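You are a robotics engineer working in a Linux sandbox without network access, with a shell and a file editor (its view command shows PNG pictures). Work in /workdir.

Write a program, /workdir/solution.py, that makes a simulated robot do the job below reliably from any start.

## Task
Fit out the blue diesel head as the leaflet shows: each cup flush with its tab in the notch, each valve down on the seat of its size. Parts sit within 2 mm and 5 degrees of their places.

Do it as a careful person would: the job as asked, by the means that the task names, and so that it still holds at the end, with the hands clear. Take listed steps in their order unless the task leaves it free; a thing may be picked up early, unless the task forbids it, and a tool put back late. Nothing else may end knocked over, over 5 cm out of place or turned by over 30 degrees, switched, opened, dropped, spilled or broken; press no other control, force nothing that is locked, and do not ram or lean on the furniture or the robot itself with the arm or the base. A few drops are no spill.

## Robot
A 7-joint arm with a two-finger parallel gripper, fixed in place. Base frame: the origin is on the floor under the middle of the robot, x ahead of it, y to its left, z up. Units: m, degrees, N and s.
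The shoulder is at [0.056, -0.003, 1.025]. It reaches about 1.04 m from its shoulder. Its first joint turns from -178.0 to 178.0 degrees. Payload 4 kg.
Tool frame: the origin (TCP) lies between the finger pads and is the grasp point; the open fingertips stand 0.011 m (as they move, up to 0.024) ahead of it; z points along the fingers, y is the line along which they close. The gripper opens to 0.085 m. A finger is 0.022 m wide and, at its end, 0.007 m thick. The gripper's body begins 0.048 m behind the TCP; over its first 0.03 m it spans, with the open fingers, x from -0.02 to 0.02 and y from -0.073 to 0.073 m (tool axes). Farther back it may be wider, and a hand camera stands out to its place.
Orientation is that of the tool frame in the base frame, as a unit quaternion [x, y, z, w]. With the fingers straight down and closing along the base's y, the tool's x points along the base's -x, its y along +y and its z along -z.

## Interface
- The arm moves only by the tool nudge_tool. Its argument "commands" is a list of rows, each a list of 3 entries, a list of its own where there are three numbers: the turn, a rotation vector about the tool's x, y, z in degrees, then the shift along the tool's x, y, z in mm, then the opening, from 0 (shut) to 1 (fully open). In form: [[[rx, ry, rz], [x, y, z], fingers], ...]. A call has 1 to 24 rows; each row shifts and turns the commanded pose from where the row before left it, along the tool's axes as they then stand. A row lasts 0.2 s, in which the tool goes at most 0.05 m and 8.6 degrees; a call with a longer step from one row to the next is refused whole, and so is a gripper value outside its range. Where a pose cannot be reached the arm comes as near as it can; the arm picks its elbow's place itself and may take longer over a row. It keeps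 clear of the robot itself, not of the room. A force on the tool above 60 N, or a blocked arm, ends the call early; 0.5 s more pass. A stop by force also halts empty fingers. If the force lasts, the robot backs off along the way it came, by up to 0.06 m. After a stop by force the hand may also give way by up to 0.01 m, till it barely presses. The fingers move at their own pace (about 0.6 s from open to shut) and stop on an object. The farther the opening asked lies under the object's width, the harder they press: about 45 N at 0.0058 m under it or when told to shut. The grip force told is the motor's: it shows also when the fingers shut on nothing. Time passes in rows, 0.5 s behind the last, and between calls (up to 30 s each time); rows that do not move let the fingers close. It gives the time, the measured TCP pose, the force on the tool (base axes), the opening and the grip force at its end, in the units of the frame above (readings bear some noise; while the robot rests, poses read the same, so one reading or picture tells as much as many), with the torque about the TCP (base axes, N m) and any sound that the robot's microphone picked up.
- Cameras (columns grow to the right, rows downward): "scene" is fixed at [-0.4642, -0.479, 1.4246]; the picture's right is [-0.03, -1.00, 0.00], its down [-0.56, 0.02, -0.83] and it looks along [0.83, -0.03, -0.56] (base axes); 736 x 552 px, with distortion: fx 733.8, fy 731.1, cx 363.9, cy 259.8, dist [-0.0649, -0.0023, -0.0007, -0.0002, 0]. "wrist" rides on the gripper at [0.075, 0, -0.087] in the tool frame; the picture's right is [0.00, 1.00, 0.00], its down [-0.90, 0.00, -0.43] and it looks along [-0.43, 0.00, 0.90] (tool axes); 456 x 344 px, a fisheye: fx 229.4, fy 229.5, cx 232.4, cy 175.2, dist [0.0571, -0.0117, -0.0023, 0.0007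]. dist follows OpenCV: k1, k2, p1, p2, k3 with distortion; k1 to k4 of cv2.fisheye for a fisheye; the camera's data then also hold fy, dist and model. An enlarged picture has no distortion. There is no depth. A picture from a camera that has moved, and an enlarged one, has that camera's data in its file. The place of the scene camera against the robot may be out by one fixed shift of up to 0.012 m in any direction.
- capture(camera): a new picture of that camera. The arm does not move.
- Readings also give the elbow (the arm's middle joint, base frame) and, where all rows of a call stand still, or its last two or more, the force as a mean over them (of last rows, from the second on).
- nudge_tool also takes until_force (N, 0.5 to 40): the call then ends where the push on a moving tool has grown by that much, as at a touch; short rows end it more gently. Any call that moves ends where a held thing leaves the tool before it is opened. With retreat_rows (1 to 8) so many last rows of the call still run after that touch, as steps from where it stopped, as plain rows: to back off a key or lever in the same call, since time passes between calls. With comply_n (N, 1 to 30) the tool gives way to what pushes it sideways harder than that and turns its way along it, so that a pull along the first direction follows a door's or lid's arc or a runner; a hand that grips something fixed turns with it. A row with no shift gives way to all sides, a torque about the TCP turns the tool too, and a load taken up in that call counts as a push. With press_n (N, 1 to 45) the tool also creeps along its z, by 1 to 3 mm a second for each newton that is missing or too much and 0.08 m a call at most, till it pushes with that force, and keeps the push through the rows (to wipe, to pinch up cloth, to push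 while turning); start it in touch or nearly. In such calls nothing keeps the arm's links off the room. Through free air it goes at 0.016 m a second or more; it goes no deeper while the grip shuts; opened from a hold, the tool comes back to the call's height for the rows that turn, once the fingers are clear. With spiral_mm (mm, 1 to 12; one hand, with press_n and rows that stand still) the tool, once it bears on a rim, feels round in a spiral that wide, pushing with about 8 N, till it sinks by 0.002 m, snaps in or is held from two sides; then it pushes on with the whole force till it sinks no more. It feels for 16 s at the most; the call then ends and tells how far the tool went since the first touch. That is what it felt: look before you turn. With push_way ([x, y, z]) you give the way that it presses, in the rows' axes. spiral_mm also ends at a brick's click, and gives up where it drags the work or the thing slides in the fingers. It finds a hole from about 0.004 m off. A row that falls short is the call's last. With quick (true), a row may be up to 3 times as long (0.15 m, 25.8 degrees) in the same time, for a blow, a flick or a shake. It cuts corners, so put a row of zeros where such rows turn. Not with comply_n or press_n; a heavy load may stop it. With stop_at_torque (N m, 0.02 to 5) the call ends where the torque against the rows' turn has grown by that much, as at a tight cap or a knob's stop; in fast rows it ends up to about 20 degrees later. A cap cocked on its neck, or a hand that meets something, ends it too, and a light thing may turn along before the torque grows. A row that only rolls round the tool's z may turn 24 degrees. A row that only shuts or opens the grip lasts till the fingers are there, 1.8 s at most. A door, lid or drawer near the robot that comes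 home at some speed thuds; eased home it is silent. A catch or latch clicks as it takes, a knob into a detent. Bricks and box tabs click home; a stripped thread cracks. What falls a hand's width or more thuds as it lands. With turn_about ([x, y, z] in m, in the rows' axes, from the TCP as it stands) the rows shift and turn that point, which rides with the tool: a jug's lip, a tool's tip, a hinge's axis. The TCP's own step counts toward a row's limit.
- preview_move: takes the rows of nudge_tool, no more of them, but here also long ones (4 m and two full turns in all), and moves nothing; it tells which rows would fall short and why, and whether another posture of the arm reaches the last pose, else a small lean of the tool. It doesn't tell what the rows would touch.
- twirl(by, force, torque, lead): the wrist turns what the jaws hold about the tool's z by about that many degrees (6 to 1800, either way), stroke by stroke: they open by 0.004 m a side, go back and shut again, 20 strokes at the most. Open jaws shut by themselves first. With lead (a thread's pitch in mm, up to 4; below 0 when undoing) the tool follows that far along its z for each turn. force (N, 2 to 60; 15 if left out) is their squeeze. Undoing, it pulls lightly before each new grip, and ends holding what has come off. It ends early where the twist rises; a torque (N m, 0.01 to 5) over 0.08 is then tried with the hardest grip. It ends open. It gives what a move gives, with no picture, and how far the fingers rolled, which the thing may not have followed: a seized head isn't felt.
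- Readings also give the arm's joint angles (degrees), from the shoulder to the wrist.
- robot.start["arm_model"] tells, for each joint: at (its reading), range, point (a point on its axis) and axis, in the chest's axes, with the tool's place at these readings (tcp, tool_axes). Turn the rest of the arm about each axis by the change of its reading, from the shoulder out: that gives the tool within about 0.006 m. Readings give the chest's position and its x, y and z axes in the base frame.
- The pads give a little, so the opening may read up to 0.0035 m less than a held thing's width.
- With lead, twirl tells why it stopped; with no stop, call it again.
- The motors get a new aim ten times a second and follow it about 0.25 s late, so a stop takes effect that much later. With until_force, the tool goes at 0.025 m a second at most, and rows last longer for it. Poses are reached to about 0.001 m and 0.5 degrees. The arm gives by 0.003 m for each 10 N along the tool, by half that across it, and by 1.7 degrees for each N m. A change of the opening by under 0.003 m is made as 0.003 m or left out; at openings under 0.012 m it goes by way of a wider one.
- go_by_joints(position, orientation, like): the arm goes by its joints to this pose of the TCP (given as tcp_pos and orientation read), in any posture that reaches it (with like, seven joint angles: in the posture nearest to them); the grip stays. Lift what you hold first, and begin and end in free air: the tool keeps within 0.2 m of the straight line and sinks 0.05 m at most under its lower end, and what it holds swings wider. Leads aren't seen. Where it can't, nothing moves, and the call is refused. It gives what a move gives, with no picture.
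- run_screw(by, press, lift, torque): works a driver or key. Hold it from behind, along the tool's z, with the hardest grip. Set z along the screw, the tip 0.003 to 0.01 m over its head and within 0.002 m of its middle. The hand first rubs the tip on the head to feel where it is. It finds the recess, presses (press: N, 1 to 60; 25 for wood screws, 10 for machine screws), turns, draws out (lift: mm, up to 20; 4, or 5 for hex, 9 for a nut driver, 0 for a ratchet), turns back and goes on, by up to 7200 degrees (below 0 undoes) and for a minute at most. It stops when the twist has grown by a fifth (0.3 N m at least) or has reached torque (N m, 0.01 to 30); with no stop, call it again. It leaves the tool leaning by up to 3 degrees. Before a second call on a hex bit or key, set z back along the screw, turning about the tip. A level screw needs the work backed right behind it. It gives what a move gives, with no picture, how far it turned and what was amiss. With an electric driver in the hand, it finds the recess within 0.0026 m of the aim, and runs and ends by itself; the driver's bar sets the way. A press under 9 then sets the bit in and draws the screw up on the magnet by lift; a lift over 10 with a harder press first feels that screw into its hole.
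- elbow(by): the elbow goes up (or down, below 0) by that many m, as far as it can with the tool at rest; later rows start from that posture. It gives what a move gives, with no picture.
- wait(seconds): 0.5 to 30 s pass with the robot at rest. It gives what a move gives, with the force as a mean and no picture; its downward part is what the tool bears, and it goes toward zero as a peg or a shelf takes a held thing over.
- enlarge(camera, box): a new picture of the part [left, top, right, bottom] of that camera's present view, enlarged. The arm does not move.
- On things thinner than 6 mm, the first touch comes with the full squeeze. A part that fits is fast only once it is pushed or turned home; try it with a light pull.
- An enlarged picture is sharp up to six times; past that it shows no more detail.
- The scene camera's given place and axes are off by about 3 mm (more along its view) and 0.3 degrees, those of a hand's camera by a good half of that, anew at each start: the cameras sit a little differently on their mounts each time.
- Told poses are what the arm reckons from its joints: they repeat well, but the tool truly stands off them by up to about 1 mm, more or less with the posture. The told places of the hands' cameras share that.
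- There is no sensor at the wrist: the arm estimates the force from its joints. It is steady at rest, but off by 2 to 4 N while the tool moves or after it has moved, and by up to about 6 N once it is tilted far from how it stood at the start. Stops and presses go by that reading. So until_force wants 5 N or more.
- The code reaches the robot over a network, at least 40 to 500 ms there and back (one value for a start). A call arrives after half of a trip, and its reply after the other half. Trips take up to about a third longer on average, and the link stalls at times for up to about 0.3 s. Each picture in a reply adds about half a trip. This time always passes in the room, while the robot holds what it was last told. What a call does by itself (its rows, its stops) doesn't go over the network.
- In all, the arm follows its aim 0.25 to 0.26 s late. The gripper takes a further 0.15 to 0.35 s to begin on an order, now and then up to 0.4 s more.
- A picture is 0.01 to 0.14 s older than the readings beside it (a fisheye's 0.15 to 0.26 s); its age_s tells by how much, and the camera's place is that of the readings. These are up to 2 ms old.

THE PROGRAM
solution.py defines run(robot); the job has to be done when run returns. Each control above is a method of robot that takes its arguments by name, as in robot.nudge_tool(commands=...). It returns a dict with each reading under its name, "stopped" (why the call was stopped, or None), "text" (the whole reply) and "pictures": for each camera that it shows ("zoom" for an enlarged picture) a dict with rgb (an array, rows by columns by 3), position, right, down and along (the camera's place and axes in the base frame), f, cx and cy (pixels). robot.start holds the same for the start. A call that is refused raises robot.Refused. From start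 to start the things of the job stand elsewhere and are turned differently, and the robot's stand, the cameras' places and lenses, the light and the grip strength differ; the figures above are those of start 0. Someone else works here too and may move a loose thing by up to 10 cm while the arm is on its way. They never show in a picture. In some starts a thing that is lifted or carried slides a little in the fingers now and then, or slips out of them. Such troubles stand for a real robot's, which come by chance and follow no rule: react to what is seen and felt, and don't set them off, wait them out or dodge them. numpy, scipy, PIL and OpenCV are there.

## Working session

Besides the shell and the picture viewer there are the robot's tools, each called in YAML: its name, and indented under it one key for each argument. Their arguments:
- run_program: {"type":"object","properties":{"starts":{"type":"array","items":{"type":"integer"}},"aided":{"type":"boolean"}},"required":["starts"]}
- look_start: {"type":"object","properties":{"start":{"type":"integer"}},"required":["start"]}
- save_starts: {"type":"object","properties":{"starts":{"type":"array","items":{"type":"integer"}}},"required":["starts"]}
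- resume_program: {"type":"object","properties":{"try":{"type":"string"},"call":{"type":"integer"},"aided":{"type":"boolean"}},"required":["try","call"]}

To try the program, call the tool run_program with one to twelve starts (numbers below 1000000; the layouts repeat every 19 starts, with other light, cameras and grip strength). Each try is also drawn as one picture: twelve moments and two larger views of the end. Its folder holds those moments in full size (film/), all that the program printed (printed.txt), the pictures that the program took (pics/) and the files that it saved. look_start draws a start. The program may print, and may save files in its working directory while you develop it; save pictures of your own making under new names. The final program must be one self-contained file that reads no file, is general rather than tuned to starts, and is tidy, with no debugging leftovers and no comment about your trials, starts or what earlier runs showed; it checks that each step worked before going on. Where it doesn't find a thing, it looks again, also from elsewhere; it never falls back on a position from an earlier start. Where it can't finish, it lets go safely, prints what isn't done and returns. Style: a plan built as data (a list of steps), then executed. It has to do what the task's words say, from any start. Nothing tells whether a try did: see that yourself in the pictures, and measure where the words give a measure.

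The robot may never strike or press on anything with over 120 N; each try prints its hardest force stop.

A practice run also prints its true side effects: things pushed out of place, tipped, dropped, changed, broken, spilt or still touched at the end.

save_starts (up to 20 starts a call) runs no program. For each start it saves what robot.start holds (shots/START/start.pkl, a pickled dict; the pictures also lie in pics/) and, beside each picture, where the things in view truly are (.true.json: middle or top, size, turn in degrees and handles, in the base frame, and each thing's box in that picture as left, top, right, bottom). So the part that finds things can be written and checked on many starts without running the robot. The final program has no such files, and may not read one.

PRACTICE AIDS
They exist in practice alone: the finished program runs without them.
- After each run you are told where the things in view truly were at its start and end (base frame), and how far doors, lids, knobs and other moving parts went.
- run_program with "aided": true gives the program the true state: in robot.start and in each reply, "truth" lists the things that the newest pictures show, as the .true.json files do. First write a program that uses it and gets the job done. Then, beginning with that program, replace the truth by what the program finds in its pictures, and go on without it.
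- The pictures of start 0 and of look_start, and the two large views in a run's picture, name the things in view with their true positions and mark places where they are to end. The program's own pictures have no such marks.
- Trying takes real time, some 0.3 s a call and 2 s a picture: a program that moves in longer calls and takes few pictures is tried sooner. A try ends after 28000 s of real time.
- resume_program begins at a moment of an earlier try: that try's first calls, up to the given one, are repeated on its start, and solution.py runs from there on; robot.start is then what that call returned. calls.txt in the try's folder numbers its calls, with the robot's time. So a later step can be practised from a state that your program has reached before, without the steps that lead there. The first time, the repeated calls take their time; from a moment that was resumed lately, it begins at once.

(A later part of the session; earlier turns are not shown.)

```bash
cd /workdir && cat src/f_job.py
```

```text
# ---------------------------------------------------------------- the job

# Points of the head's frame to look down on: first the usual ones, then others.
SURVEYS = (((0.24, 0.08), (0.12, 0.13), (-0.04, 0.15), (-0.2, 0.1)),
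           ((0.2, 0.03), (0.28, 0.14), (0.06, 0.2), (-0.12, 0.2), (-0.28, 0.02), (-0.02, 0.05)))
FLUSH, ALIGNED, UPRIGHT = 1.2 * MM, 3.0, 6.0


class Job:
    def __init__(self, robot):
        self.robot = robot
        self.hand = Hand(robot)
        self.head = None
        self.room = None
        self.first = None   # the room as it was first seen
        self.space = None
        self.free = {kind: list(range(len(CYLINDERS))) for kind in KINDS}
        self.held = None    # the pose, in the tool frame, of the part that the hand carries
        self.misled = []    # points at which a part was sighted but not found
        self.left = []      # the pose in which the hand last left a part on the bench
        self.failed = []    # tool poses in which taking a part did not work

    @property
    def deck(self):
        return self.head[2, 3]

    def place_of(self, kind, cylinder, head):
        return head @ level((CYLINDERS[cylinder] + kind.place[0], kind.place[1], 0), 90)

    def travel(self, goal, carried=None):
        """Go to the goal over all things; a cup is kept as low as they allow, since it rolls if it falls far."""
        def spare(tools):
            points = np.vstack(hand_blocks(self.hand.width) + [hull_of(CUP, self.held, 5 * MM)])
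            return self.space.headroom(carry_each(tools, points)) - 20 * MM

        height = self.deck + 60 * MM + (carried.length - 20 * MM if carried else 0)
        self.hand.travel(goal, height, spare if carried is CUP else None)

    # ------------------------------------------------ the head

    def sight_head(self):
        """Rough poses of the head with their scores: from the scene camera, then from the hand."""
        hand, height = self.hand, BENCH_HEIGHT + DECK_OVER_BENCH
        scene = View(self.robot.start["pictures"]["scene"])
        middle = scene.eye + scene.pose[:3, 2] * (height - scene.eye[2]) / scene.pose[2, 2]
        yield spot_head(scene, middle, 0.6, np.arange(0, 360, 4))
        for aside in (0, -35, 35, -70, 70):
            point = np.r_[hand.shoulder[:2], height] + 0.6 * heading(hand.outward(middle) + aside)
            hand.travel(hand.lookout(point, height + 0.25), height + 0.25)
            yield spot_head(hand.glance(), point, 0.4, np.arange(0, 360, 4))
            yield spot_head(View(self.robot.capture(camera="scene")["pictures"]["scene"]),
                            middle, 0.6, np.arange(0, 360, 4))

    def find_head(self):
        hand = self.hand
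        for rough, score in self.sight_head():
            log("rough head", desc(rough), score)
            if score > 0.5:
                self.head = rough
                self.travel(hand.lookout(rough[:3, 3], self.deck + 0.08, -140))
                view = hand.glance()
                rough, _ = spot_head(view, rough[:3, 3], 0.2, bearing(rough[:3, 0]) + span(-6, 6, 2))
                self.head, share = fit_outline([(view, deck_outline())], rough, (3, 3, 5, 0.3, 0.3, 2), 4 * MM)
                log("head", desc(self.head), share)
                if share > 0.6:
                    return
        raise Trouble("the head was not found")

    def calibrate(self):
        """Find how the hand camera sits on its mount, from views of the deck with the hand turned."""
        hand, seen = self.hand, []
        for swing, lean in ((-150, 25), (-100, 0), (-30, 0), (-80, 20), (-150, 5)):
            self.travel(hand.lookout(self.head[:3, 3], self.deck + 0.07, swing, lean))
            view = hand.study(carry(self.head, corners((-0.09, -0.055, 0), (0.09, 0.055, 0))))
            head, share = fit_outline([(view, deck_outline())], self.head, (4, 4, 4, 1, 1, 1), 6 * MM)
            log("cal", desc(head), share)
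            if share > 0.6:
                seen.append((view.told, inverse(view.pose) @ head))
        if len(seen) < 3:
            raise Trouble("the deck could not be measured")
        rough = self.head
        spread = np.repeat((0.4, 0.06), 3) * MM_AND_DEGREES
        play = np.repeat((1.5, 0.2), 3) * MM_AND_DEGREES

        def misses(state):
            mount, head = twist(state[:6]), rough @ twist(state[6:])
            return np.concatenate([state[:6] / play] + [
                untwist(inverse(head) @ told @ mount @ relative) / spread for told, relative in seen])

        result = least_squares(misses, np.zeros(12), x_scale=1e-3, loss="soft_l1", f_scale=2)
        hand.mount, self.head = twist(result.x[:6]), rough @ twist(result.x[6:])
        log("mount", result.x[:3] / MM, np.degrees(result.x[3:6]), desc(self.head), np.round(result.fun[6:], 1))

    def feel_deck(self):
        """Touch the deck with the fingertips: the pictures leave its height least sure."""
        hand = self.hand
        spot = carry(self.head, (CYLINDERS[2] / 2, POCKET_Y - 3 * MM, FINGERTIP + 8 * MM))
        hand.set_jaws(0)
        for _ in range(3):
            self.travel(stance(spot, hand.outward(spot) - 150))
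            touched = not hand.shift(-UP * 14 * MM, 0.7 * MM, until_force=5)
            rise = hand.pose[2, 3] - FINGERTIP - self.deck
            log("felt", rise / MM, hand.reply["force"], touched)
            hand.shift(UP * 20 * MM, 10 * MM)
            if touched and abs(rise) < 3 * MM:
                self.head = lifted(self.head, rise)
                hand.mount = inverse(hand.camera) @ pose((0, 0, -rise)) @ hand.camera @ hand.mount
                return
        raise Trouble("the deck was not felt where it was seen")

    def look_at_cylinder(self, cylinder, hidden=()):
        """The head's pose in a picture of one cylinder, so that the arm's own errors drop out."""
        view = self.hand.study(carry(self.head, corners((-0.06, -0.052, 0), (0.06, 0.06, 0))
                                     + (CYLINDERS[cylinder], 0, 0)))
        head, share = fit_outline([(view.without(hidden), deck_outline())], self.head,
                                  (1.5, 1.5, 0.3, 0.1, 0.1, 0.2), 2.5 * MM)
        log("head here", (head[:3, 3] - self.head[:3, 3]) / MM, desc(head), share)
        return head if share > 0.5 else self.head

    # ------------------------------------------------ finding a part

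    def survey(self, points):
        views = []
        for x, y in points:
            self.travel(self.hand.lookout(carry(self.head, (x, y, -0.08)), self.deck + 0.1))
            views.append(self.hand.glance())
        self.room = Room(self.head, views, [kind for kind in KINDS if self.free[kind]])
        self.first = self.first or self.room

    def examine(self, kind, guess):
        """The pose of a part that may lie in any way, from three sides; None if it is not there."""
        hand, middle, views = self.hand, middle_of(kind, guess), []
        around = np.vstack([hull_of(kind, guess, 18 * MM), arc(*middle, kind.length / 2 + 20 * MM, 8)[:, :3]])
        floor, hidden = self.room.bench, [casting_of(self.head, CASTING_HEIGHT)] + self.room.valve_heads
        if middle[2] > self.deck - 10 * MM:
            floor, hidden = self.deck, []
        for lean, slant in ((0, (-0.1, 0.5)), (20, (0.55, 0)), (0, (-0.1, -0.5))):
            self.travel(hand.lookout(middle, self.deck + 0.08, lean=lean, slant=slant))
            self.room.views.append(hand.glance())
            views.append(hand.study(around).without(hidden))
        part, score = fit_fallen_cup(views, middle, floor) if kind is CUP else fit_fallen_valve(kind, views, guess)
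        log("examined", kind.name, desc(part), "middle", middle_of(kind, part) / MM, "x", part[:3, 0], score, truth(hand, part))
        if score < (0.58 if kind is CUP else 0.4):
            self.misled.append(middle)
            return None
        return part

    def believable(self, kind, guess, forgiven=0):
        return sum(np.linalg.norm(middle_of(kind, guess) - point) < 15 * MM for point in self.misled) <= forgiven

    def fallen(self, kind):
        """Rough poses of parts that may have fallen, the likeliest first."""
        if kind is CUP:
            seated = [self.place_of(CUP, c, self.head) for c in range(len(CYLINDERS)) if c not in self.free[CUP]]
            guesses = [pose(middle) @ centred(CUP) for middle in self.room.spot_fallen_cups(seated)]
        else:
            guesses = self.room.spot_fallen_valves(kind, self.first)
        return self.left + [guess for guess in guesses if self.believable(kind, guess)][:4]

    def plan(self, kind, part):
        places = {c: self.place_of(kind, c, self.head) for c in self.free[kind]}
        self.space = Space(self.room, kind, part)
        return plan_move(self.hand, self.space, kind, part, places, self.failed)

    def moves(self, kind):
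        """Moves for the parts in view: first for one that lies on the deck, last for others that have fallen."""
        wanted = len(self.free[kind])
        upright = [part for part in self.room.upright[kind] if self.believable(kind, part, 1)][:wanted]
        fallen = self.fallen(kind) if len(upright) < wanted else []
        urgent = int(bool(fallen) and over_deck(self.head, middle_of(kind, fallen[0])))

        def examined(guesses):
            parts = (self.examine(kind, guess) for guess in guesses if self.believable(kind, guess))
            return (self.plan(kind, part) for part in parts if part is not None)

        yield from examined(fallen[:urgent])
        yield from sorted((self.plan(kind, part) for part in upright), key=lambda move: move.cost)
        yield from examined(fallen[urgent:])

    def choose_move(self, kind):
        """Look round, if need be from elsewhere too, and choose what to do next."""
        for points in SURVEYS:
            self.survey(points)
            for move in self.moves(kind):
                if np.isfinite(move.cost):
                    return move
            self.misled.clear()
        raise Missing(f"no {kind.name} was found that the hand can take")

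    def measure(self, kind, guess):
        """The exact pose of a part that is near the guess and lies as the guess does, or None."""
        if tilt_of(guess) > UPRIGHT:
            view = self.hand.study(hull_of(kind, guess, 14 * MM))
            part, score = locate(view, body_outline(kind, guess, view.eye), guess,
                                 dict(x=(-4, 4, 0.5), y=(-4, 4, 0.5)), pose(guess[:3, 3]))
            log("measure fallen", kind.name, (part[:3, 3] - guess[:3, 3]) / MM, score)
            return part if score > 0.45 else None
        view = self.hand.study(carry(guess, arc(0, 0, 0, 32 * MM, 8)[:, :3]))
        ranges = dict(x=(-2, 2, 0.4), y=(-2, 2, 0.4), **(dict(rz=(-9, 9, 3)) if kind is CUP else {}))
        for rough, _ in spot_parts(view, kind, guess[:3, 3], 12 * MM, 0.7 if kind is CUP else 0.4)[:2]:
            part, score = locate(view, top_outline(kind, rough, view.eye), rough, ranges)
            log("measure", kind.name, desc(part), _, score, (part[:3, 3] - guess[:3, 3]) / MM, truth(self.hand, part))
            if score > (0.8 if kind is CUP else 0.55) and np.linalg.norm(part[:3, 3] - guess[:3, 3]) < 20 * MM:
                return level(part[:3, 3], bearing((part if kind is CUP else guess)[:3, 0]))
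        return None

    # ------------------------------------------------ taking it

    def approach(self, kind, move):
        """Hover over the part and look at it again; gives the move as it now has to be made.

        A cup or a fallen valve that does not show well from there is examined from other sides instead.
        """
        examined = False
        for _ in range(3):
            goal = move.part @ move.grip.tool
            self.hand.opening = move.grip.opening / FULL_OPENING
            self.travel(lifted(goal, 35 * MM))
            part = self.measure(kind, move.part)
            if part is not None and np.all(np.less(gap_between(part, move.part), (5 * MM, 10))):
                return replace(move, part=part)
            if part is None and examined:
                return move
            if part is None and (kind is CUP or tilt_of(move.part) > UPRIGHT):
                part, examined = self.examine(kind, move.part), True
            if part is None:
                self.misled.append(middle_of(kind, move.part))
                self.failed.append(goal)
                break
            move = self.plan(kind, part)
            if not np.isfinite(move.cost):
                break
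        raise Trouble("it is not where it was seen")

    def pick(self, kind, move):
        """Grip the part and lift it clear."""
        hand, goal = self.hand, move.part @ move.grip.tool
        self.failed.append(goal)
        hand.move(lifted(goal, 20 * MM))
        if not hand.move(goal, 3 * MM, until_force=7):
            log("! touched", (hand.pose[2, 3] - goal[2, 3]) / MM, hand.reply["force"])
            if hand.pose[2, 3] > goal[2, 3] + 3 * MM:
                raise Trouble("the fingers met something beside it")
            goal = lifted(goal, hand.pose[2, 3] - goal[2, 3] + 1 * MM)
        hand.settle(goal, inverse(move.grip.tool)[:3, 3], 0.7 * MM)
        hand.set_jaws(0)
        if abs(hand.width - move.grip.width + 1 * MM) > (3 if move.grip.final else 8) * MM or hand.width < 3 * MM:
            raise Trouble("it is not between the fingers")
        held = inverse(hand.pose) @ move.part
        if move.cylinder is None:
            held[1, 3] -= middle_of(kind, held)[1] if kind is CUP else 0
        else:
            ahead = dict(x=(-3, 3, 0.3)) if tilt_of(move.part) < 45 else dict(z=(-5, 5, 0.3))
            turns = dict(rz=(-6, 6, 2)) if kind is CUP else {}
            with suppress(Trouble):    # the deck may hide it here; it is measured again over its place
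                held = self.top_in_hand(kind, held, y=(-3, 3, 0.3), **ahead, **turns)
        log("gripped", hand.width, hand.reply["force"], held[:3, 3] / MM, (hand.pose @ held)[:3, 3] / MM, truth(hand))
        if not hand.shift(UP * (20 * MM if kind is CUP else 45 * MM), 6 * MM):
            raise Trouble("it did not come up with the fingers")
        self.held = held
        self.failed.pop()

    def top_in_hand(self, kind, held, **ranges):
        """The held part's pose in the tool frame, from its top; the ranges go along the hand's heading."""
        hand = self.hand
        around = hull_of(kind, hand.pose @ held, 9 * MM)
        view = hand.study(around if kind is CUP else np.vstack([around[:12], around[:12] - UP * 14 * MM]))
        view.free = view.whole
        frame = hand.pose @ held
        square = frame @ turn("z", yaw_of(inverse(held)))
        outline = top_outline(kind, frame, view.eye)
        if kind is CUP:
            outline = np.vstack([outline, foot_outline(kind, frame, view.eye)])
        outline = outline[np.abs(carry(inverse(square) @ frame, outline[:, :3])[:, 1]) < kind.radius - 1.5 * MM]
        found, score = locate(view, outline, frame, ranges, square)
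        log("top in hand", untwist(inverse(square) @ found @ inverse(frame) @ square) / MM_AND_DEGREES, score)
        if kind is CUP and "z" in ranges:
            ranges = dict(x=(-3, 3, 0.5), y=(0, 0, 0.3), z=(-3, 3, 0.5), rx=(0, 0, 0.5), ry=(-5, 5, 1), rz=(0, 0, 1))
            found, score = locate(view, outline, found, ranges, found @ inverse(frame) @ square)
            log("free in hand", untwist(inverse(square) @ found @ inverse(frame) @ square) / MM_AND_DEGREES, score)
        if score < 0.4:
            raise Trouble("it is not seen between the fingers")
        return inverse(hand.pose) @ found

    def tip_in_hand(self, kind, held):
        """The held valve's pose in the tool frame, from where its tip shows against the deck."""
        hand = self.hand
        view = hand.study(hull_of(kind, hand.pose @ held, 14 * MM)[12:])
        frame = hand.pose @ held
        found, score = locate(view, foot_outline(kind, frame, view.eye), frame,
                              dict(rx=(-6, 6, 0.17), ry=(-6, 6, 0.17)))
        log("tip", np.degrees(untwist(inverse(frame) @ found)[3:]), score)
        if score < 0.6:
            raise Trouble("its stem is not seen")
        return inverse(hand.pose) @ found

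    def release(self, width):
        self.hand.set_jaws(width + 1 * MM)
        self.hand.set_jaws(width + 10 * MM)
        self.held = None
        self.hand.shift(UP * 40 * MM, 10 * MM)

    def set_down(self, kind, rest):
        """Leave the held part on the bench in that pose."""
        hand = self.hand
        self.travel(lifted(rest @ inverse(self.held), 16 * MM), kind)
        hand.shift(-UP * 21 * MM, 1.2 * MM, until_force=7)
        log("set down", desc(hand.pose @ self.held), "for", desc(rest), hand.reply["force"], hand.width, truth(hand))
        self.release(hand.width + 2 * MM)
        self.left = [rest]
        log("left", truth(hand, rest))

    def put_aside(self, kind):
        """Leave the held part on a free spot, as flat as the grip allows."""
        hand = self.hand
        hand.shift(UP * max(self.deck + 40 * MM + kind.length - hand.pose[2, 3], 0), 10 * MM)
        space = Space(self.room, kind, hand.pose @ self.held)
        grip = Grip(inverse(self.held), hand.width, 0)
        for slope in (0, 8, 25):
            rests = [lifted(rest @ turn("y", slope), 4 * MM + kind.length * heading(slope)[1])
                     for rest in resting_poses(hand, space, kind)]
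            costs = efforts(hand, space, rests, [grip]) if rests else np.inf
            if np.isfinite(np.min(costs)):
                self.set_down(kind, rests[np.argmin(costs)])
                return

    def let_go(self, kind):
        """Empty the hand safely and draw it back."""
        hand = self.hand
        for _ in range(4):
            if self.held is None or hand.width < 3 * MM:
                self.held = None
                hand.set_jaws(max(hand.opening * FULL_OPENING, hand.width + 10 * MM))
                hand.shift(UP * 20 * MM, 10 * MM)
                return
            with suppress(Trouble):
                self.put_aside(kind)
        raise Missing(f"there is no room to put the {kind.name} down, so the hand keeps it")

    # ------------------------------------------------ setting it in

    def tool_for(self, kind, place):
        """The tool pose that brings the held part to that place; a valve may be turned any way."""
        if kind is not CUP:
            upright = level(place[:3, 3], 0) @ inverse(self.held)
            place = level(place[:3, 3], self.hand.outward(place[:3, 3]) - 148 - yaw_of(upright))
        return place @ inverse(self.held)

    def line_up(self, kind, cylinder):
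        """Measure the part in the fingers, where it may have slid; gives its place as seen from over it."""
        hand, place = self.hand, self.place_of(kind, cylinder, self.head)
        if kind is CUP:
            self.travel(lifted(self.tool_for(kind, place), kind.length + 14 * MM), kind)
            self.held = self.top_in_hand(kind, self.held, y=(-3, 3, 0.3), z=(-11, 4, 0.3), rz=(-2, 2, 2))
        else:
            plain = self.head @ level((CYLINDERS[cylinder] + np.sign(kind.place[0]) * 36 * MM, 28 * MM, 0), 90)
            self.travel(lifted(self.tool_for(kind, plain), kind.length + 28 * MM), kind)
            self.held = self.top_in_hand(kind, self.held, y=(-3, 3, 0.3), z=(-23, 4, 0.3))
            hand.move(lifted(self.tool_for(kind, plain), kind.length + 14 * MM), 10 * MM)
            self.held = self.tip_in_hand(kind, self.held)
            hand.move(lifted(self.tool_for(kind, place), kind.length + 8 * MM), 10 * MM)
        log("in hand", self.held[:3, 3] / MM, desc(hand.pose @ self.held), truth(hand))
        head = self.look_at_cylinder(cylinder, [hull_of(kind, hand.pose @ self.held, 2 * MM)])
        return self.place_of(kind, cylinder, head)

    def enter(self, kind, place):
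        """Lower the part's foot into its bore; tells whether it went in."""
        hand, home = self.hand, self.tool_for(kind, place)
        mouth, aim, enough = (0.0, 6 * MM, 3.5 * MM) if kind is CUP else (-GUIDE_DEPTH, 9 * MM, 6 * MM)
        foot = carry(self.held, -UP * kind.length)

        def depth():
            return place[2, 3] + mouth - carry(hand.pose, foot)[2]

        hand.move(lifted(home, kind.length + mouth + 3 * MM), 8 * MM)
        hand.settle(lifted(home, kind.length + mouth + 2 * MM), foot, 0.4 * MM)
        hand.shift(-UP * (aim - depth()), 0.7 * MM, until_force=6)
        log("first", depth() > enough, depth() / MM, hand.reply["force"], (carry(hand.pose, foot) - place[:3, 3]) / MM, truth(hand))
        if depth() < enough and kind is CUP:
            hand.rest(4, press_n=8, spiral_mm=3, push_way=[float(v) for v in -hand.pose[2, :3]])
            log("spiral", depth() / MM, hand.reply["force"], (carry(hand.pose, foot) - place[:3, 3]) / MM, hand.reply["stopped"])
            hand.spin(foot, wrap(yaw_of(home) - yaw_of(hand.pose)))
        if hand.width < 3 * MM:
            raise Trouble("it has slipped out of the fingers")
        return depth() > enough

    def insert(self, kind, cylinder):
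        hand = self.hand
        for _ in range(4):
            if self.enter(kind, self.line_up(kind, cylinder)):
                if hand.lowest > self.deck + 2 * MM:
                    hand.shift(UP * (self.deck + 1 * MM - hand.lowest), 3 * MM, until_force=8)
                log("down", (hand.lowest - self.deck) / MM, (carry(hand.pose, self.held[:3, 3])[2] - self.deck) / MM, hand.reply["force"], truth(hand))
                self.release(2 * kind.radius)
                return
            hand.shift(UP * (30 * MM), 6 * MM)
        raise Trouble("it does not go in")

    def check(self, kind, cylinder):
        """How high the part stands over its place and how far it is turned; None if it is not there."""
        hand = self.hand
        middle = carry(self.head, (CYLINDERS[cylinder], 0, 0))
        self.travel(hand.lookout(middle, self.deck + 0.06, lean=20, slant=(0.7, 0)))
        place = self.place_of(kind, cylinder, self.look_at_cylinder(cylinder))
        view = hand.study(hull_of(kind, place, 10 * MM)[:12])
        outline = top_outline(kind, place, view.eye) if kind is CUP else arc(0, 0, 0, kind.face, 80)
        frame, score = locate(view, outline, place, dict(
            x=(0, 0, 0.1), y=(0, 0, 0.1), z=(-1, 16, 0.3), **(dict(rz=(-30, 30, 2)) if kind is CUP else {})))
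        if kind is CUP:    # the notch may hide an edge of the tab, so the slot tells its turn better
            frame, _ = fit_outline([(view, face_outline())], frame, (0.2, 0.2, 0.2, 0, 0, 3), 0.5 * MM)
            inner = edge_scores(view, slot_outline(), [frame], 0.3 * MM)[0]
            there = inner > 0.5
        else:
            throat = arc(0, 0, -4 * MM, kind.radius - 4 * MM, 40, 1)    # it shows in an empty seat alone
            inner = edge_scores(view, throat, place @ trial_moves(dict(z=(-2, 2, 0.4))), 0.5 * MM).max()
            there = score > inner + 0.15
        off = untwist(inverse(place) @ frame)
        log("check", kind.name, cylinder, off[:3] / MM, np.degrees(off[5]), score, inner, truth(hand, place))
        return (off[2], np.degrees(off[5])) if there else None

    def touch(self, kind, cylinder, height, width, angle):
        """Bring the fingertips, that far apart, down on a place till they touch; leaves room to turn by that angle."""
        hand, spot = self.hand, self.place_of(kind, cylinder, self.head)[:3, 3]
        hand.opening = width / FULL_OPENING
        for lean in (0, 8, 16, 24):    # the hand leans only where the arm is too short for it to stand upright
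            over = stance(spot + UP * (height + 4 * MM), hand.outward(spot) - 143 - angle / 2, lean)
            over = over @ pose((-min(lean, 9) * MM, 0, -FINGERTIP))
            if hand.slack(lifted(over, 10 * MM)) > 0:
                break
        self.travel(over)
        hand.settle(over, UP * FINGERTIP, 0.5 * MM)
        hand.shift(-UP * (height + 8 * MM), 1 * MM, until_force=6)

    def press(self, kind, cylinder, height, angle):
        """Press on the part with the shut fingertips and turn them by that angle; gives its height as felt."""
        hand, still = self.hand, np.zeros(3)
        self.touch(kind, cylinder, height, 0.0, angle)
        log("press", hand.reply["force"], (hand.pose[2, 3] - FINGERTIP - self.deck) / MM, truth(hand), yaw_of(hand.pose))
        hand.send([((0, 0, -angle / 6), still)] * 6 + [(still, still)] * 2, press_n=8)
        log("turned", angle, hand.reply["force"], (hand.lowest - self.deck) / MM, truth(hand), yaw_of(hand.pose))
        return hand.lowest - self.deck

    def turn_by_rim(self, cylinder, height, angle):
        """Take a cup whose tab lies on the deck by its rim, and turn it by that angle."""
        hand = self.hand
        self.touch(CUP, cylinder, height, 2 * CUP.radius + 8 * MM, angle)
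        log("rim", hand.reply["force"], (hand.pose[2, 3] - FINGERTIP - self.deck) / MM, truth(hand), yaw_of(hand.pose))
        hand.set_jaws(2 * CUP.radius - 2 * MM)
        log("rim held", hand.width, hand.reply["force"], (hand.pose[2, 3] - FINGERTIP - self.deck) / MM, truth(hand), yaw_of(hand.pose))
        hand.spin(UP * FINGERTIP, angle)
        log("rim turned", angle, hand.width, hand.reply["force"], truth(hand), yaw_of(hand.pose))
        self.release(2 * CUP.radius)

    def seat(self, kind, cylinder):
        """Check a place, and press and turn its part till it sits right; tells whether a part is there."""
        slip, before, felt = 3.5, None, np.inf
        for tries in range(12):
            found = self.check(kind, cylinder)
            if found is None:
                return False
            height, angle = found
            if min(height, felt) < FLUSH and abs(angle) < min(ALIGNED + 0.2 * tries, 4.5):
                return True
            with suppress(Trouble, self.robot.Refused):
                if kind is not CUP:
                    felt = self.press(kind, cylinder, height, 0)
                elif min(height, felt) > FLUSH and abs(angle) > 5.5 and tries % 3 < 2:
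                    self.turn_by_rim(cylinder, height, -angle)
                else:
                    if before is not None:
                        slip = slip + 2 if angle * before > 0 else slip / 2
                    before = angle
                    felt = self.press(kind, cylinder, height, -angle - slip * np.sign(angle))
        raise Trouble(f"the {kind.name} of cylinder {cylinder + 1} does not sit right")

    # ------------------------------------------------ steps of the plan

    def fit(self, kind):
        """Bring one more part of this kind to a free place in the head."""
        self.misled, self.left, self.failed = [], [], []
        for _ in range(16):
            cylinder = None
            try:
                move = self.approach(kind, self.choose_move(kind))
                self.pick(kind, move)
                cylinder = move.cylinder
                if cylinder is None:
                    self.set_down(kind, move.rest)
                else:
                    self.insert(kind, cylinder)
            except (Trouble, self.robot.Refused) as trouble:
                log("TROUBLE", trouble)
                print(f"{kind.name}: {trouble}; trying again")
                self.let_go(kind)
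            if cylinder is not None and self.seat(kind, cylinder):
                self.free[kind].remove(cylinder)
                return
        raise Trouble(f"the {kind.name} could not be fitted")

    def inspect(self):
        wrong = [f"the {kind.name} of cylinder {cylinder + 1}" for cylinder in range(len(CYLINDERS))
                 for kind in KINDS if not self.seat(kind, cylinder)]
        if wrong:
            raise Trouble("missing: " + ", ".join(wrong))

    def withdraw(self):
        self.hand.move(self.hand.drawn_in(lifted(self.hand.pose, 0.08)))


PLAN = [
    ("find the head", Job.find_head, ()),
    ("calibrate the hand camera", Job.calibrate, ()),
    ("feel the height of the deck", Job.feel_deck, ()),
    *[(f"fit {kind.name} {number}", Job.fit, (kind,)) for kind in KINDS for number in (1, 2, 3)],
    ("check all nine places", Job.inspect, ()),
]


def run(robot):
    job = Job(robot)
    for index, (name, action, arguments) in enumerate(PLAN):
        try:
            action(job, *arguments)
        except (Trouble, Missing, robot.Refused) as trouble:
            print(f"Stopped at '{name}': {trouble}.")
            print("Not done: " + "; ".join(step[0] for step in PLAN[index:]) + ".")
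            break
    else:
        print("All cups and valves are fitted.")
    job.withdraw()
```

```bash
cd /workdir && cat src/a_model.py src/e_plan.py src/d_room.py
```

```text
"""Fit three precombustion cups and six valves into the diesel head.

The head is found in the pictures and the hand camera is calibrated on it.
Each part is then found, gripped, measured in the fingers against the head,
set in, pressed home and checked. Lengths are in metres, angles in degrees.
"""
import copy
from contextlib import suppress
from dataclasses import dataclass, replace
from itertools import product

import cv2
import numpy as np
from scipy import ndimage
from scipy.optimize import least_squares
from scipy.spatial.transform import Rotation

MM = 0.001
UP = np.array([0.0, 0.0, 1.0])

# The head, in its own frame: origin in the middle of the deck, y toward the notches.
DECK_HALF = (135 * MM, 60 * MM)
DECK_OVER_BENCH = 115 * MM
CASTING_HEIGHT, PLATE_HEIGHT, BOLT_HEIGHT = 66 * MM, 8 * MM, 14 * MM
PLATE_RIM = np.array([15 * MM, 0.0])    # how far the base plate stands out from under the deck
BENCH_HEIGHT, BLOCK_HEIGHT = 0.74, 40 * MM
CYLINDERS = (-80 * MM, 0.0, 80 * MM)
POCKET_Y, POCKET_RADIUS = 25 * MM, 14.25 * MM
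SEAT_Y, GUIDE_DEPTH = -14 * MM, 18 * MM
DRILLINGS = (
    [(x * MM, y * MM, 5 * MM) for x in (-120, -40, 40, 120) for y in (-46, 42)]
    + [(c + x * MM, 51 * MM, 2.9 * MM) for c in CYLINDERS for x in (-27, 27)]
    + [(c, -49 * MM, 2.9 * MM) for c in CYLINDERS])


@dataclass(frozen=True)
class Kind:
    """A kind of part. Its frame lies in the middle of its top face, z up, a cup's tab along x."""
    name: str
    radius: float
    face: float      # radius of its top face, inside the chamfer
    length: float
    stands: float    # height of its top over the bench while it waits
    place: tuple     # where it belongs, from the middle line of its cylinder


CUP = Kind("cup", 14 * MM, 13.9 * MM, 18 * MM, 18 * MM, (0.0, POCKET_Y))
LARGE = Kind("large valve", 18 * MM, 17.55 * MM, 98 * MM, 104 * MM, (18.5 * MM, SEAT_Y))
SMALL = Kind("small valve", 14 * MM, 13.68 * MM, 98 * MM, 104 * MM, (-20.5 * MM, SEAT_Y))
KINDS = (CUP, LARGE, SMALL)
STEM_RADIUS, RIM_HEIGHT = 3.5 * MM, 1.6 * MM
TAB_HALF, TAB_END, TAB_HEIGHT, CHAMFER = 2.4 * MM, 18.4 * MM, 3 * MM, 1.1 * MM
SLOT_X, SLOT_RADIUS, SLOT_HALF = -5.2 * MM, 3.25 * MM, 2.95 * MM


# ---------------------------------------------------------------- poses

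def pose(position=(0, 0, 0), axes=None):
    out = np.eye(4)
    out[:3, 3] = position
    if axes is not None:
        out[:3, :3] = axes
    return out


def turn(axis, degrees):
    return pose(axes=Rotation.from_euler(axis, degrees, degrees=True).as_matrix())


def level(position, yaw):
    return pose(position) @ turn("z", yaw)


def twist(six):
    """The pose for a shift (m) and a rotation vector (rad)."""
    return pose(six[:3], Rotation.from_rotvec(six[3:]).as_matrix())


def untwist(frame):
    return np.r_[frame[:3, 3], Rotation.from_matrix(frame[:3, :3]).as_rotvec()]


def inverse(frame):
    return pose(-frame[:3, :3].T @ frame[:3, 3], frame[:3, :3].T)


def carry(frame, points):
    return np.asarray(points, float) @ frame[:3, :3].T + frame[:3, 3]


def carry_each(frames, points):
    return points @ np.swapaxes(frames[:, :3, :3], 1, 2) + frames[:, None, :3, 3]


def lifted(frame, height):
    return pose(UP * height) @ frame


def bearing(vector):
    return np.degrees(np.arctan2(vector[..., 1], vector[..., 0]))


def heading(degrees):
    return np.array([np.cos(np.radians(degrees)), np.sin(np.radians(degrees)), 0.0])


def wrap(degrees):
    return (degrees + 180) % 360 - 180


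def tilt_of(frame):
    return np.degrees(np.arccos(np.clip(frame[2, 2], -1, 1)))


def gap_between(one, other):
    """The distance and the angle between two poses."""
    six = untwist(inverse(one) @ other)
    return np.linalg.norm(six[:3]), np.degrees(np.linalg.norm(six[3:]))


def unit(vectors):
    return vectors / (np.linalg.norm(vectors, axis=-1, keepdims=True) + 1e-12)


def span(low, high, step):
    return np.arange(low, high + step / 2, step)


def attitudes(tilts, around):
    """Turns that tip the z axis by these angles, evenly to all sides: to `around` of them where it lies level."""
    return [turn("z", yaw) @ turn("y", tilt) for tilt in tilts
            for yaw in np.linspace(0, 360, int(around * heading(tilt)[1]) + 1, endpoint=False)]


def corners(low, high):
    return np.array([(x, y, z) for x in (low[0], high[0]) for y in (low[1], high[1])
                     for z in (low[2], high[2])], float)


# ---------------------------------------------------------------- ways to hold a part and to turn it over

@dataclass(frozen=True)
class Grip:
    tool: np.ndarray    # the tool's pose in the part's frame
    width: float        # the part's width between the pads
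    cost: float
    final: bool = False  # whether the part can be set into the head with it
    aside: float = 0.0  # how far one finger has to rake the part in

    @property
    def opening(self):
        return min(self.width + 2 * self.aside + 12 * MM, FULL_OPENING)


@dataclass(frozen=True)
class Move:
    """Take the part so, and bring it to that cylinder or else to rest on the bench in that pose."""
    part: np.ndarray
    grip: Grip
    cost: float
    cylinder: int = None
    rest: np.ndarray = None


def from_above(angle, lean, depth, ahead=0.0):
    """A tool pose that has the middle of the part's top that deep between the pads (mm)."""
    return stance((0, 0, 0), angle, lean) @ pose((-ahead * MM, 0, -depth * MM))


def nested(angle, lean):
    """A leaning tool pose whose fingertips clear the bench both with the cup standing and lying."""
    cos, sin, _ = heading(abs(lean))
    tip = -UP * (15 - 11 * sin) - np.sign(lean) * heading(angle) * (11 - 11 * cos)
    return stance(tip * MM, angle, lean) @ pose((0, 0, -FINGERTIP))


def cup_grips():
    """Grips beside the tab for setting a cup in, and others for tipping it over and rolling it."""
    across, beside_tab = 2 * CUP.radius, np.r_[-36:37:6, 144:217:6]
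    steep = (35, 45, 55, -35, -45, -55)
    bottom, middle = pose(-UP * CUP.length) @ turn("x", 180), inverse(centred(CUP))
    grips = [Grip(from_above(angle, lean, 14 + 0.1 * abs(lean)), across, 0.03 * abs(wrap(angle - 10)), True)
             for angle in beside_tab for lean in span(-32, 32, 8)]
    grips += [Grip(nested(angle, lean), across, 0) for angle in beside_tab for lean in steep]
    grips += [Grip(bottom @ nested(angle, lean), across, 0) for angle in (0, 180) for lean in steep]
    grips += [Grip(middle @ turn("z", angle) @ turn("x", 90) @ level(UP * (3 * MM - FINGERTIP), flip), CUP.length, 0)
              for angle in range(0, 360, 10) for flip in (0, 180)]
    return grips


def loose_grips(part):
    """Grips from all round on a cup that lies in this pose, good enough to fetch it.

    For tight places there are also shallow grips, grips off its middle, and wide ones
    in which one finger rakes the cup in.
    """
    axis, middle, grips = part[:3, 2], middle_of(CUP, part), []

    def extent(way):
        along = min(abs(axis @ way), 1)
        return 2 * CUP.radius * np.sqrt(1 - along ** 2) + CUP.length * along, min(along, np.sqrt(1 - along ** 2))

    for yaw, lean in product(bearing(axis) + np.arange(0, 360, 10), (0, 7, -7, 15, -15, 30, -30, 45, -45)):
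        tool, (cos, sin, _) = stance(middle, yaw, lean), heading(abs(lean))
        width, askew = extent(tool[:3, 1])
        on_tab = abs(part[:3, 0] @ tool[:3, 1]) > 0.6
        reach = 7 * MM * (1 if abs(axis @ tool[:3, 1]) > 0.8 else abs(axis @ tool[:3, 2]))
        for ahead, aside, height in product((0, 6, -6), (0, 20, -20), (4, 12)):
            past_middle = (extent(UP)[0] / 2 + (ahead * tool[2, 0] - height - 11 * sin) * MM) / cos
            if past_middle + reach > (8 if aside else 1) * MM:    # wide open fingers are shorter
                at = tool @ pose((ahead * MM, aside * MM, min(past_middle, 12 * MM) - FINGERTIP))
                cost = 5 + 60 * askew + 15 * on_tab + 2 * abs(ahead) + 2 * abs(aside) + 2 * (height - 4)
                grips.append(Grip(inverse(part) @ at, width + 4 * MM * on_tab, cost, aside=abs(aside) * MM))
    return grips


def valve_grips(kind):
    """Grips on the rim for setting a valve in, and others on its stem or its faces for fetching a fallen one."""
    across = 2 * kind.radius
    grips = [Grip(from_above(0, lean, 5), across, 0, True) for lean in (20, 26)]
    grips += [Grip(from_above(0, lean, 11), across, 10, True) for lean in (20, 26)]
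    grips += [Grip(from_above(0, lean, 17 - (across - 28 * MM) / 2 / MM, -3), across, 20, True) for lean in (28, 36)]
    for along, height in ((-14, 2.5), (4, 2.5), (22, 2.5), (-14, kind.radius / 2 / MM - 1)):
        for lean in (0, 15, -15, 30, -30) + (45, -45, 55, -55) * (along > 20):
            tip = np.array([along, 0, height + 11 * heading(abs(lean))[1]]) * MM
            grips += [Grip(inverse(lying(kind)) @ stance(tip, yaw, lean) @ pose(-UP * FINGERTIP), 2 * STEM_RADIUS,
                           0.5 * (along + 14) + 3 * (height - 2.5)) for yaw in (0, 180)]
    for below, off_axis, yaws, width, cost in ((32, -2.5, (0, 180), 7, 25), (4, 6, (90, 270), 8, 40)):
        grips += [Grip(pose(-UP * below * MM) @ turn("y", 90) @ stance(UP * (off_axis * MM + FINGERTIP), yaw),
                       width * MM, cost) for yaw in yaws]
    return grips


GRIPS = {CUP: cup_grips(), LARGE: valve_grips(LARGE), SMALL: valve_grips(SMALL)}
CROWDING_COST = np.array([0, 5, 25, 60, np.inf])
REGRIP_COST = 80


def efforts(hand, space, frames, grips):
    """How awkward each grip is on a part in each of these poses; infinite where it cannot be had."""
    tools = np.array(frames)[:, None] @ np.array([grip.tool for grip in grips])
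    costs = np.full(tools.shape[:2], np.inf)
    able = (lean_of(tools) < 63) & (np.abs(tools[..., 2, 1]) < 0.35)
    leeway = np.full(costs.shape, -1.0)
    leeway[able] = np.minimum(hand.leeway(tools[able]), hand.leeway(lifted(tools[able], 45 * MM)))
    able = leeway >= 0
    for column, grip in enumerate(grips):
        some = tools[able[:, column], column]
        if len(some):
            blocks = hand_blocks(grip.opening) + (hand_blocks(grip.width)[:2] if grip.aside else [])
            points = carry_each(some, np.vstack(blocks))
            costs[able[:, column], column] = (CROWDING_COST[space.crowding(points)] + 0.1 * lean_of(some)
                                              + 40 * np.abs(some[:, 2, 1]) + 0.03 * np.abs(hand.swing(some) + 125))
    return costs + 2 * np.maximum(10 - leeway, 0)


def resting_poses(hand, space, kind):
    """Poses in which a part can be left on a free spot of the bench."""
    ways = [lying(kind)]
    if kind is CUP:
        ways += [pose(UP * CUP.length), turn("x", 180)]
        ways += [lying(CUP) @ turn("z", roll) for roll in (60, -60, 110, -110)]
    return [level(spot, yaw) @ way for spot in space.free_spots(hand.shoulder)
            for yaw in range(0, 360, 30) for way in ways]


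def plan_move(hand, space, kind, part, places, failed):
    """The first move of the easiest way to one of these places, regripping on the bench if need be.

    Tool poses like those that have `failed` count as harder. The cost is infinite where there is no way.
    """
    grips, cylinders = GRIPS[kind], list(places)
    alike = [part] if kind is CUP else [part @ turn("z", angle) for angle in range(0, 360, 15)]

    def costs_of(some):
        costs = efforts(hand, space, alike, some) + [grip.cost for grip in some]
        for tool in failed:
            apart = inverse(tool) @ np.array(alike)[:, None] @ np.array([grip.tool for grip in some])
            costs += 30 * ((np.linalg.norm(apart[..., :3, 3], axis=-1) < 10 * MM) & (apart[..., 0, 0] > 0.95))
        return costs

    taking = costs_of(grips)
    placing = np.tile([0 if grip.final else np.inf for grip in grips], (len(places), 1))
    if kind is CUP:
        placing = placing + efforts(hand, space, [lifted(places[c], 14 * MM) for c in cylinders], grips)
    onward = direct = placing.min(axis=0)
    rests = resting_poses(hand, space, kind) if np.min(taking + direct) > REGRIP_COST else []
    if rests and kind is CUP:
        loose = loose_grips(part)
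        grips = grips + [loose[index] for index in np.argsort(costs_of(loose)[0])[:120]]
        taking = costs_of(grips)
        onward = direct = np.r_[direct, np.full(len(grips) - len(direct), np.inf)]
    if rests:
        resting, own = efforts(hand, space, rests, grips), np.array([grip.cost for grip in grips])
        for _ in range(6):
            leaving = resting + np.min(resting + own + onward, axis=1, keepdims=True) + REGRIP_COST
            onward = np.minimum(direct, leaving.min(axis=0))
    row, column = np.unravel_index(np.argmin(taking + onward), taking.shape)
    cost = taking[row, column] + onward[column]
    log("plan", desc(part), "cost", cost, taking[row, column], "grip", column, grips[column].cost, grips[column].aside, "lean", lean_of(alike[row] @ grips[column].tool), "swing", hand.swing(alike[row] @ grips[column].tool), len(rests))
    if not np.isfinite(cost):
        return Move(part, grips[column], cost)
    if direct[column] <= onward[column]:
        return Move(alike[row], grips[column], cost, cylinder=cylinders[np.argmin(placing[:, column])])
    return Move(alike[row], grips[column], cost, rest=rests[np.argmin(leaving[:, column])])

# ---------------------------------------------------------------- the bench round the head

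def over_deck(head, points, margin=0.0):
    return np.all(np.abs(carry(inverse(head), points)[..., :2]) < np.array(DECK_HALF) + margin, axis=-1)


def casting_of(head, depth):
    return carry(head, corners(np.r_[-np.array(DECK_HALF), -depth], np.r_[DECK_HALF, 0]))


def disc(radius, cell):
    steps = np.arange(-int(radius / cell), int(radius / cell) + 1) * cell
    return (np.hypot(*np.meshgrid(steps, steps)) <= radius + 1e-6).astype(np.uint8)


def novelty(view, earlier, points):
    """How much each point looks like part of a thin thing that the earlier picture does not show."""
    def marked(change):
        return np.tanh(np.hypot(change.mean(axis=-1) / 20, (change[..., 0] - change[..., 2]) / 10))

    now, then = (cv2.GaussianBlur(15 * np.sqrt(some.rgb + 4), (0, 0), 0.8) for some in (view, earlier))
    thin, pixels = marked(now - cv2.medianBlur(now.astype(np.uint8), 17)), view.project(points)
    return np.minimum(view.sample(cv2.GaussianBlur(thin, (0, 0), 0.7), pixels),
                      marked(view.sample(now, pixels) - earlier.sample(then, earlier.project(points))))


def rods_in(volume, half, count):
    """The strongest straight rods, `half` cells to each end, with their strengths; z runs along each rod."""
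    ways = np.array(attitudes(span(0, 90, 6), 60))
    seeds = np.stack(np.unravel_index(np.argsort(-volume, axis=None)[:6000], volume.shape), -1)
    padded = np.sqrt(np.pad(volume, half), dtype=np.float32)
    strides = np.array(padded.strides) // padded.itemsize
    strengths = sum(padded.ravel()[((seeds + half) @ strides)[:, None] + np.rint(step * ways[:, :3, 2]).astype(int) @ strides]
                    for step in np.linspace(-half, half, 11)) / 11
    rods = []
    for index in np.argsort(-strengths.max(axis=1)):
        rod = pose(seeds[index]) @ ways[np.argmax(strengths[index])]
        if all(np.linalg.norm(rod[:3, 3] - other[:3, 3]) > half / 2 or abs(rod[:3, 2] @ other[:3, 2]) < 0.95
               for _, other in rods):
            rods.append((strengths[index].max(), rod))
        if len(rods) == count:
            break
    return rods


class Room:
    """What several pictures show round the head: upright parts, bare bench and other things."""

    CELL, HALF = 2.5 * MM, 0.45

    def __init__(self, head, views, kinds):
        self.head, self.views = head, views
        self.middle = carry(head, (-0.08, 0.05, -DECK_OVER_BENCH))
        self.bench = self.middle[2]
        self.casting = casting_of(head, DECK_OVER_BENCH)
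        charts = self.charts(0.0, [self.casting])
        self.points = charts[0].points
        self.local = carry(inverse(head), self.points)
        before = (np.abs(self.local[..., 0]) < 0.25) & (np.abs(self.local[..., 1] - 0.15) < 0.06)
        self.blue = np.percentile(np.concatenate([warmth(c.rgb)[before & (c.seen > 0)] for c in charts]), 40)
        self.bare, _, self.top = self.footprints(charts)
        self.upright = {kind: self.spot_upright(kind) if kind in kinds else [] for kind in KINDS}
        self.valve_heads = [hull_of(kind, frame, 2 * MM)[:12] for kind in (LARGE, SMALL) for frame in self.upright[kind]]

    def charts(self, height, hidden):
        return [Chart(view.without(hidden), self.middle + UP * height, self.HALF, self.CELL) for view in self.views]

    def cells(self, points):
        """Row and column of the map for each point."""
        cell = np.rint((points[..., :2] - self.points[0, 0, :2]) / self.CELL).astype(int)
        return tuple(np.clip(cell[..., k], 0, len(self.points) - 1) for k in (1, 0))

    def distances(self, point):
        return np.linalg.norm(self.points[..., :2] - point[:2], axis=-1)

    def footprints(self, charts):
        """Where some picture shows the bench itself, where all show something on it, and its extent."""
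        bare = np.any([(c.seen > 0) & (warmth(c.rgb) < self.blue + 0.085) for c in charts], axis=0)
        labels, _ = ndimage.label(ndimage.binary_opening(bare, iterations=2))
        widest = labels == np.argmax(np.bincount(labels.ravel())[1:]) + 1
        top = cv2.fillConvexPoly(np.zeros(bare.shape, np.uint8), cv2.convexHull(np.argwhere(widest)[:, ::-1].copy()), 1)
        seen = np.any([c.seen > 0 for c in charts], axis=0)
        return bare & (top > 0), ndimage.binary_opening(seen & ~bare & (top > 0)), top > 0

    # parts

    def spot_upright(self, kind):
        """The parts of a kind that stand on the bench or in their block, the surest first.

        Sightings add up: only what truly lies at the part's height shows at one place in all pictures.
        """
        least, enough = (0.86, 0.0) if kind is CUP else (0.35, 0.27)
        sighted = []
        for view in self.views:
            sighted += spot_parts(view, kind, np.r_[view.eye[:2], self.bench + kind.stands], 0.22, least)
        tops = np.reshape([frame[:3, 3] for frame, _ in sighted], (-1, 3))
        scores = np.array([score - least for _, score in sighted])
        support = (np.linalg.norm(tops - tops[:, None], axis=-1) < 4 * MM) @ scores
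        found = []
        for index in np.argsort(-support - 0.1 * scores):
            top = tops[index]
            if (support[index] > enough and not self.bare[self.cells(top)]
                    and not over_deck(self.head, top, 10 * MM) and carry(inverse(self.head), top)[1] > -0.1
                    and all(np.linalg.norm(top - other[:3, 3]) > 24 * MM for other in found)):
                found.append(sighted[index][0])
                log("upright", kind.name, desc(found[-1]), scores[index] + least, support[index])
        return found

    def spot_fallen_cups(self, seated):
        """The middles of things of a cup's size that are not known cups, the likeliest first."""
        known = [hull_of(CUP, frame, 3 * MM) for frame in self.upright[CUP] + seated]
        x, y = np.meshgrid(*[span(-30 * MM, 30 * MM, self.CELL)] * 2)
        inner, ring = np.hypot(x, y) < 10 * MM, np.abs(np.hypot(x, y) - 25 * MM) < 4 * MM
        found = []
        for height, hidden, tint in ((0, [self.casting], 0.05), (DECK_OVER_BENCH, [], 0.18)):
            charts = self.charts(height + 11 * MM, known + hidden)
            seen = np.array([chart.seen > 0 for chart in charts])
            warm = np.clip((warmth(np.array([chart.rgb for chart in charts])) - self.blue - tint) / 0.12, 0, 1)
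            warm = ndimage.gaussian_filter(np.where(seen.any(axis=0), np.where(seen, warm, 1).min(axis=0), 0.6), 1)
            score = cv2.filter2D(warm, -1, inner / inner.sum() - ring / ring.sum())
            score *= self.top & seen.any(axis=0) & (self.local[..., 1] > -0.15)
            score *= over_deck(self.head, self.points) == (height > 0)
            found += [(score[cell] - 0.8 * np.linalg.norm(self.local[cell][:2]), charts[0].points[cell])
                      for cell in charts[0].peaks(score, 0.4, 20 * MM)]
        found.sort(key=lambda pair: -pair[0])
        log("brass", [(round(float(s), 2), (p * 1000).round().astype(int).tolist()) for s, p in found])
        return [point for _, point in found]

    def novel(self, earlier, points):
        """For each of these points: how much the pictures agree that it is part of a new, thin thing."""
        low = points[..., 2] < self.head[2, 3]
        total, count = -1.0, 0.5    # a point that no picture shows counts for little
        for view in (view.without(self.valve_heads) for view in self.views):
            pixels = view.project(points)
            seen = np.where(low, *(view.sample(v.free, pixels, cv2.INTER_NEAREST)
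                                   for v in (view.without([self.casting]), view)))
            before = min(earlier.views, key=lambda other: np.linalg.norm(other.eye - view.eye))
            total, count = total + seen * np.log(novelty(view, before, points) + 0.05), count + seen
        return np.exp(total / count) * ~(low & over_deck(self.head, points))

    def spot_fallen_valves(self, kind, earlier):
        """Rough poses of valves that have fallen since an earlier look, however they lie; the likeliest first."""
        cell, shape, origin = 3 * MM, (210, 125, 46), self.head @ pose((-0.36, -0.07, -0.112))
        points = carry(origin, np.stack(np.indices(shape), -1) * cell)
        volume = self.novel(earlier, points.reshape(shape[0], -1, 3)).reshape(shape)
        found = []
        for strength, rod in rods_in(volume, 14, 12):
            middle = origin @ pose(rod[:3, 3] * cell, rod[:3, :3])
            views = [view.without([self.casting] * int(middle[2, 3] < self.head[2, 3])) for view in self.views]
            for frame in (middle @ turn("x", end) @ centred(kind) for end in (0, 180)):
                trials = frame @ trial_moves(dict(x=(-2, 2, 2), y=(-2, 2, 2), z=(-18, 24, 2)))
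                scores = sum(edge_scores(view, body_outline(kind, frame, view.eye), trials, 1.5 * MM) for view in views)
                found.append((scores.max() * strength ** 3, trials[np.argmax(scores)]))
        found.sort(key=lambda pair: -pair[0])
        log("lying", [(round(float(s), 2), desc(f)) for s, f in found[:4]])
        return [frame for _, frame in found]


class Space:
    """How high the hand has to stay everywhere to take one part, and where it could leave it."""

    MARGINS = (2.5 * MM, 5 * MM, 7.5 * MM, 12.5 * MM)

    def __init__(self, room, kind, part):
        self.room, self.kind = room, kind
        middle = middle_of(kind, part)
        others = [(other, frame) for other in KINDS for frame in room.upright[other]
                  if np.linalg.norm(middle_of(other, frame) - middle) > 18 * MM]
        known = [(kind, part)] + [pair for pair in others if pair[0] is CUP]
        _, taken, _ = room.footprints(room.charts(0.0, [room.casting] + [hull_of(*pair, 5 * MM) for pair in known]))
        heights = taken * (LARGE.stands + 3 * MM)
        for frame in room.upright[LARGE] + room.upright[SMALL]:
            heights[taken & (room.distances(frame[:3, 3]) < 70 * MM)] = BLOCK_HEIGHT + 5 * MM
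        for margin, height in ((6 * MM, 0.0), (0.0, PLATE_HEIGHT), (-3 * MM, BOLT_HEIGHT)):
            heights[over_deck(room.head, room.points, PLATE_RIM + margin)] = height
        for other, frame in others:
            near = room.distances(frame[:3, 3]) < other.radius + 1 * MM
            heights[near] = np.maximum(heights[near], other.stands + 2 * MM)
        leaflet = np.clip(2.5 * (-0.09 - room.local[..., 1]), 0, 0.3)
        heights = np.maximum(heights, leaflet)
        heights[over_deck(room.head, room.points, 2 * MM)] = DECK_OVER_BENCH
        self.ceilings = [room.bench + cv2.dilate(heights, disc(margin, room.CELL)) for margin in self.MARGINS]
        clear = (room.bare | (room.distances(middle) < kind.length / 2 + 15 * MM)) & (heights == 0)
        self.open = ndimage.distance_transform_edt(clear) * room.CELL

    def crowding(self, points):
        """For each set of points: within how many of the MARGINS it comes to something."""
        cells = self.room.cells(points)
        return sum(np.any(points[..., 2] < ceiling[cells] + 1 * MM, axis=-1).astype(int) for ceiling in self.ceilings)

    def headroom(self, points):
        """For each set of points: how far it stays over all things, a cup that has strayed among them."""
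        ceiling = np.maximum(self.ceilings[-1], self.room.bench + CUP.length)
        return np.min(points[..., 2] - ceiling[self.room.cells(points)], axis=-1)

    def free_spots(self, shoulder):
        """A few places with room all round, near the robot and away from the bench's edge."""
        room, need = self.room, self.kind.length / 2 + 20 * MM
        merit = np.minimum(self.open, need + 50 * MM) - 0.15 * room.distances(shoulder)
        merit[(self.open < need) | (ndimage.distance_transform_edt(room.top) * room.CELL < 70 * MM)] = -np.inf
        spots = []
        while len(spots) < 5 and np.isfinite(merit.max()):
            spots.append(room.points[np.unravel_index(np.argmax(merit), merit.shape)])
            merit[room.distances(spots[-1]) < 45 * MM] = -np.inf
        return spots
```

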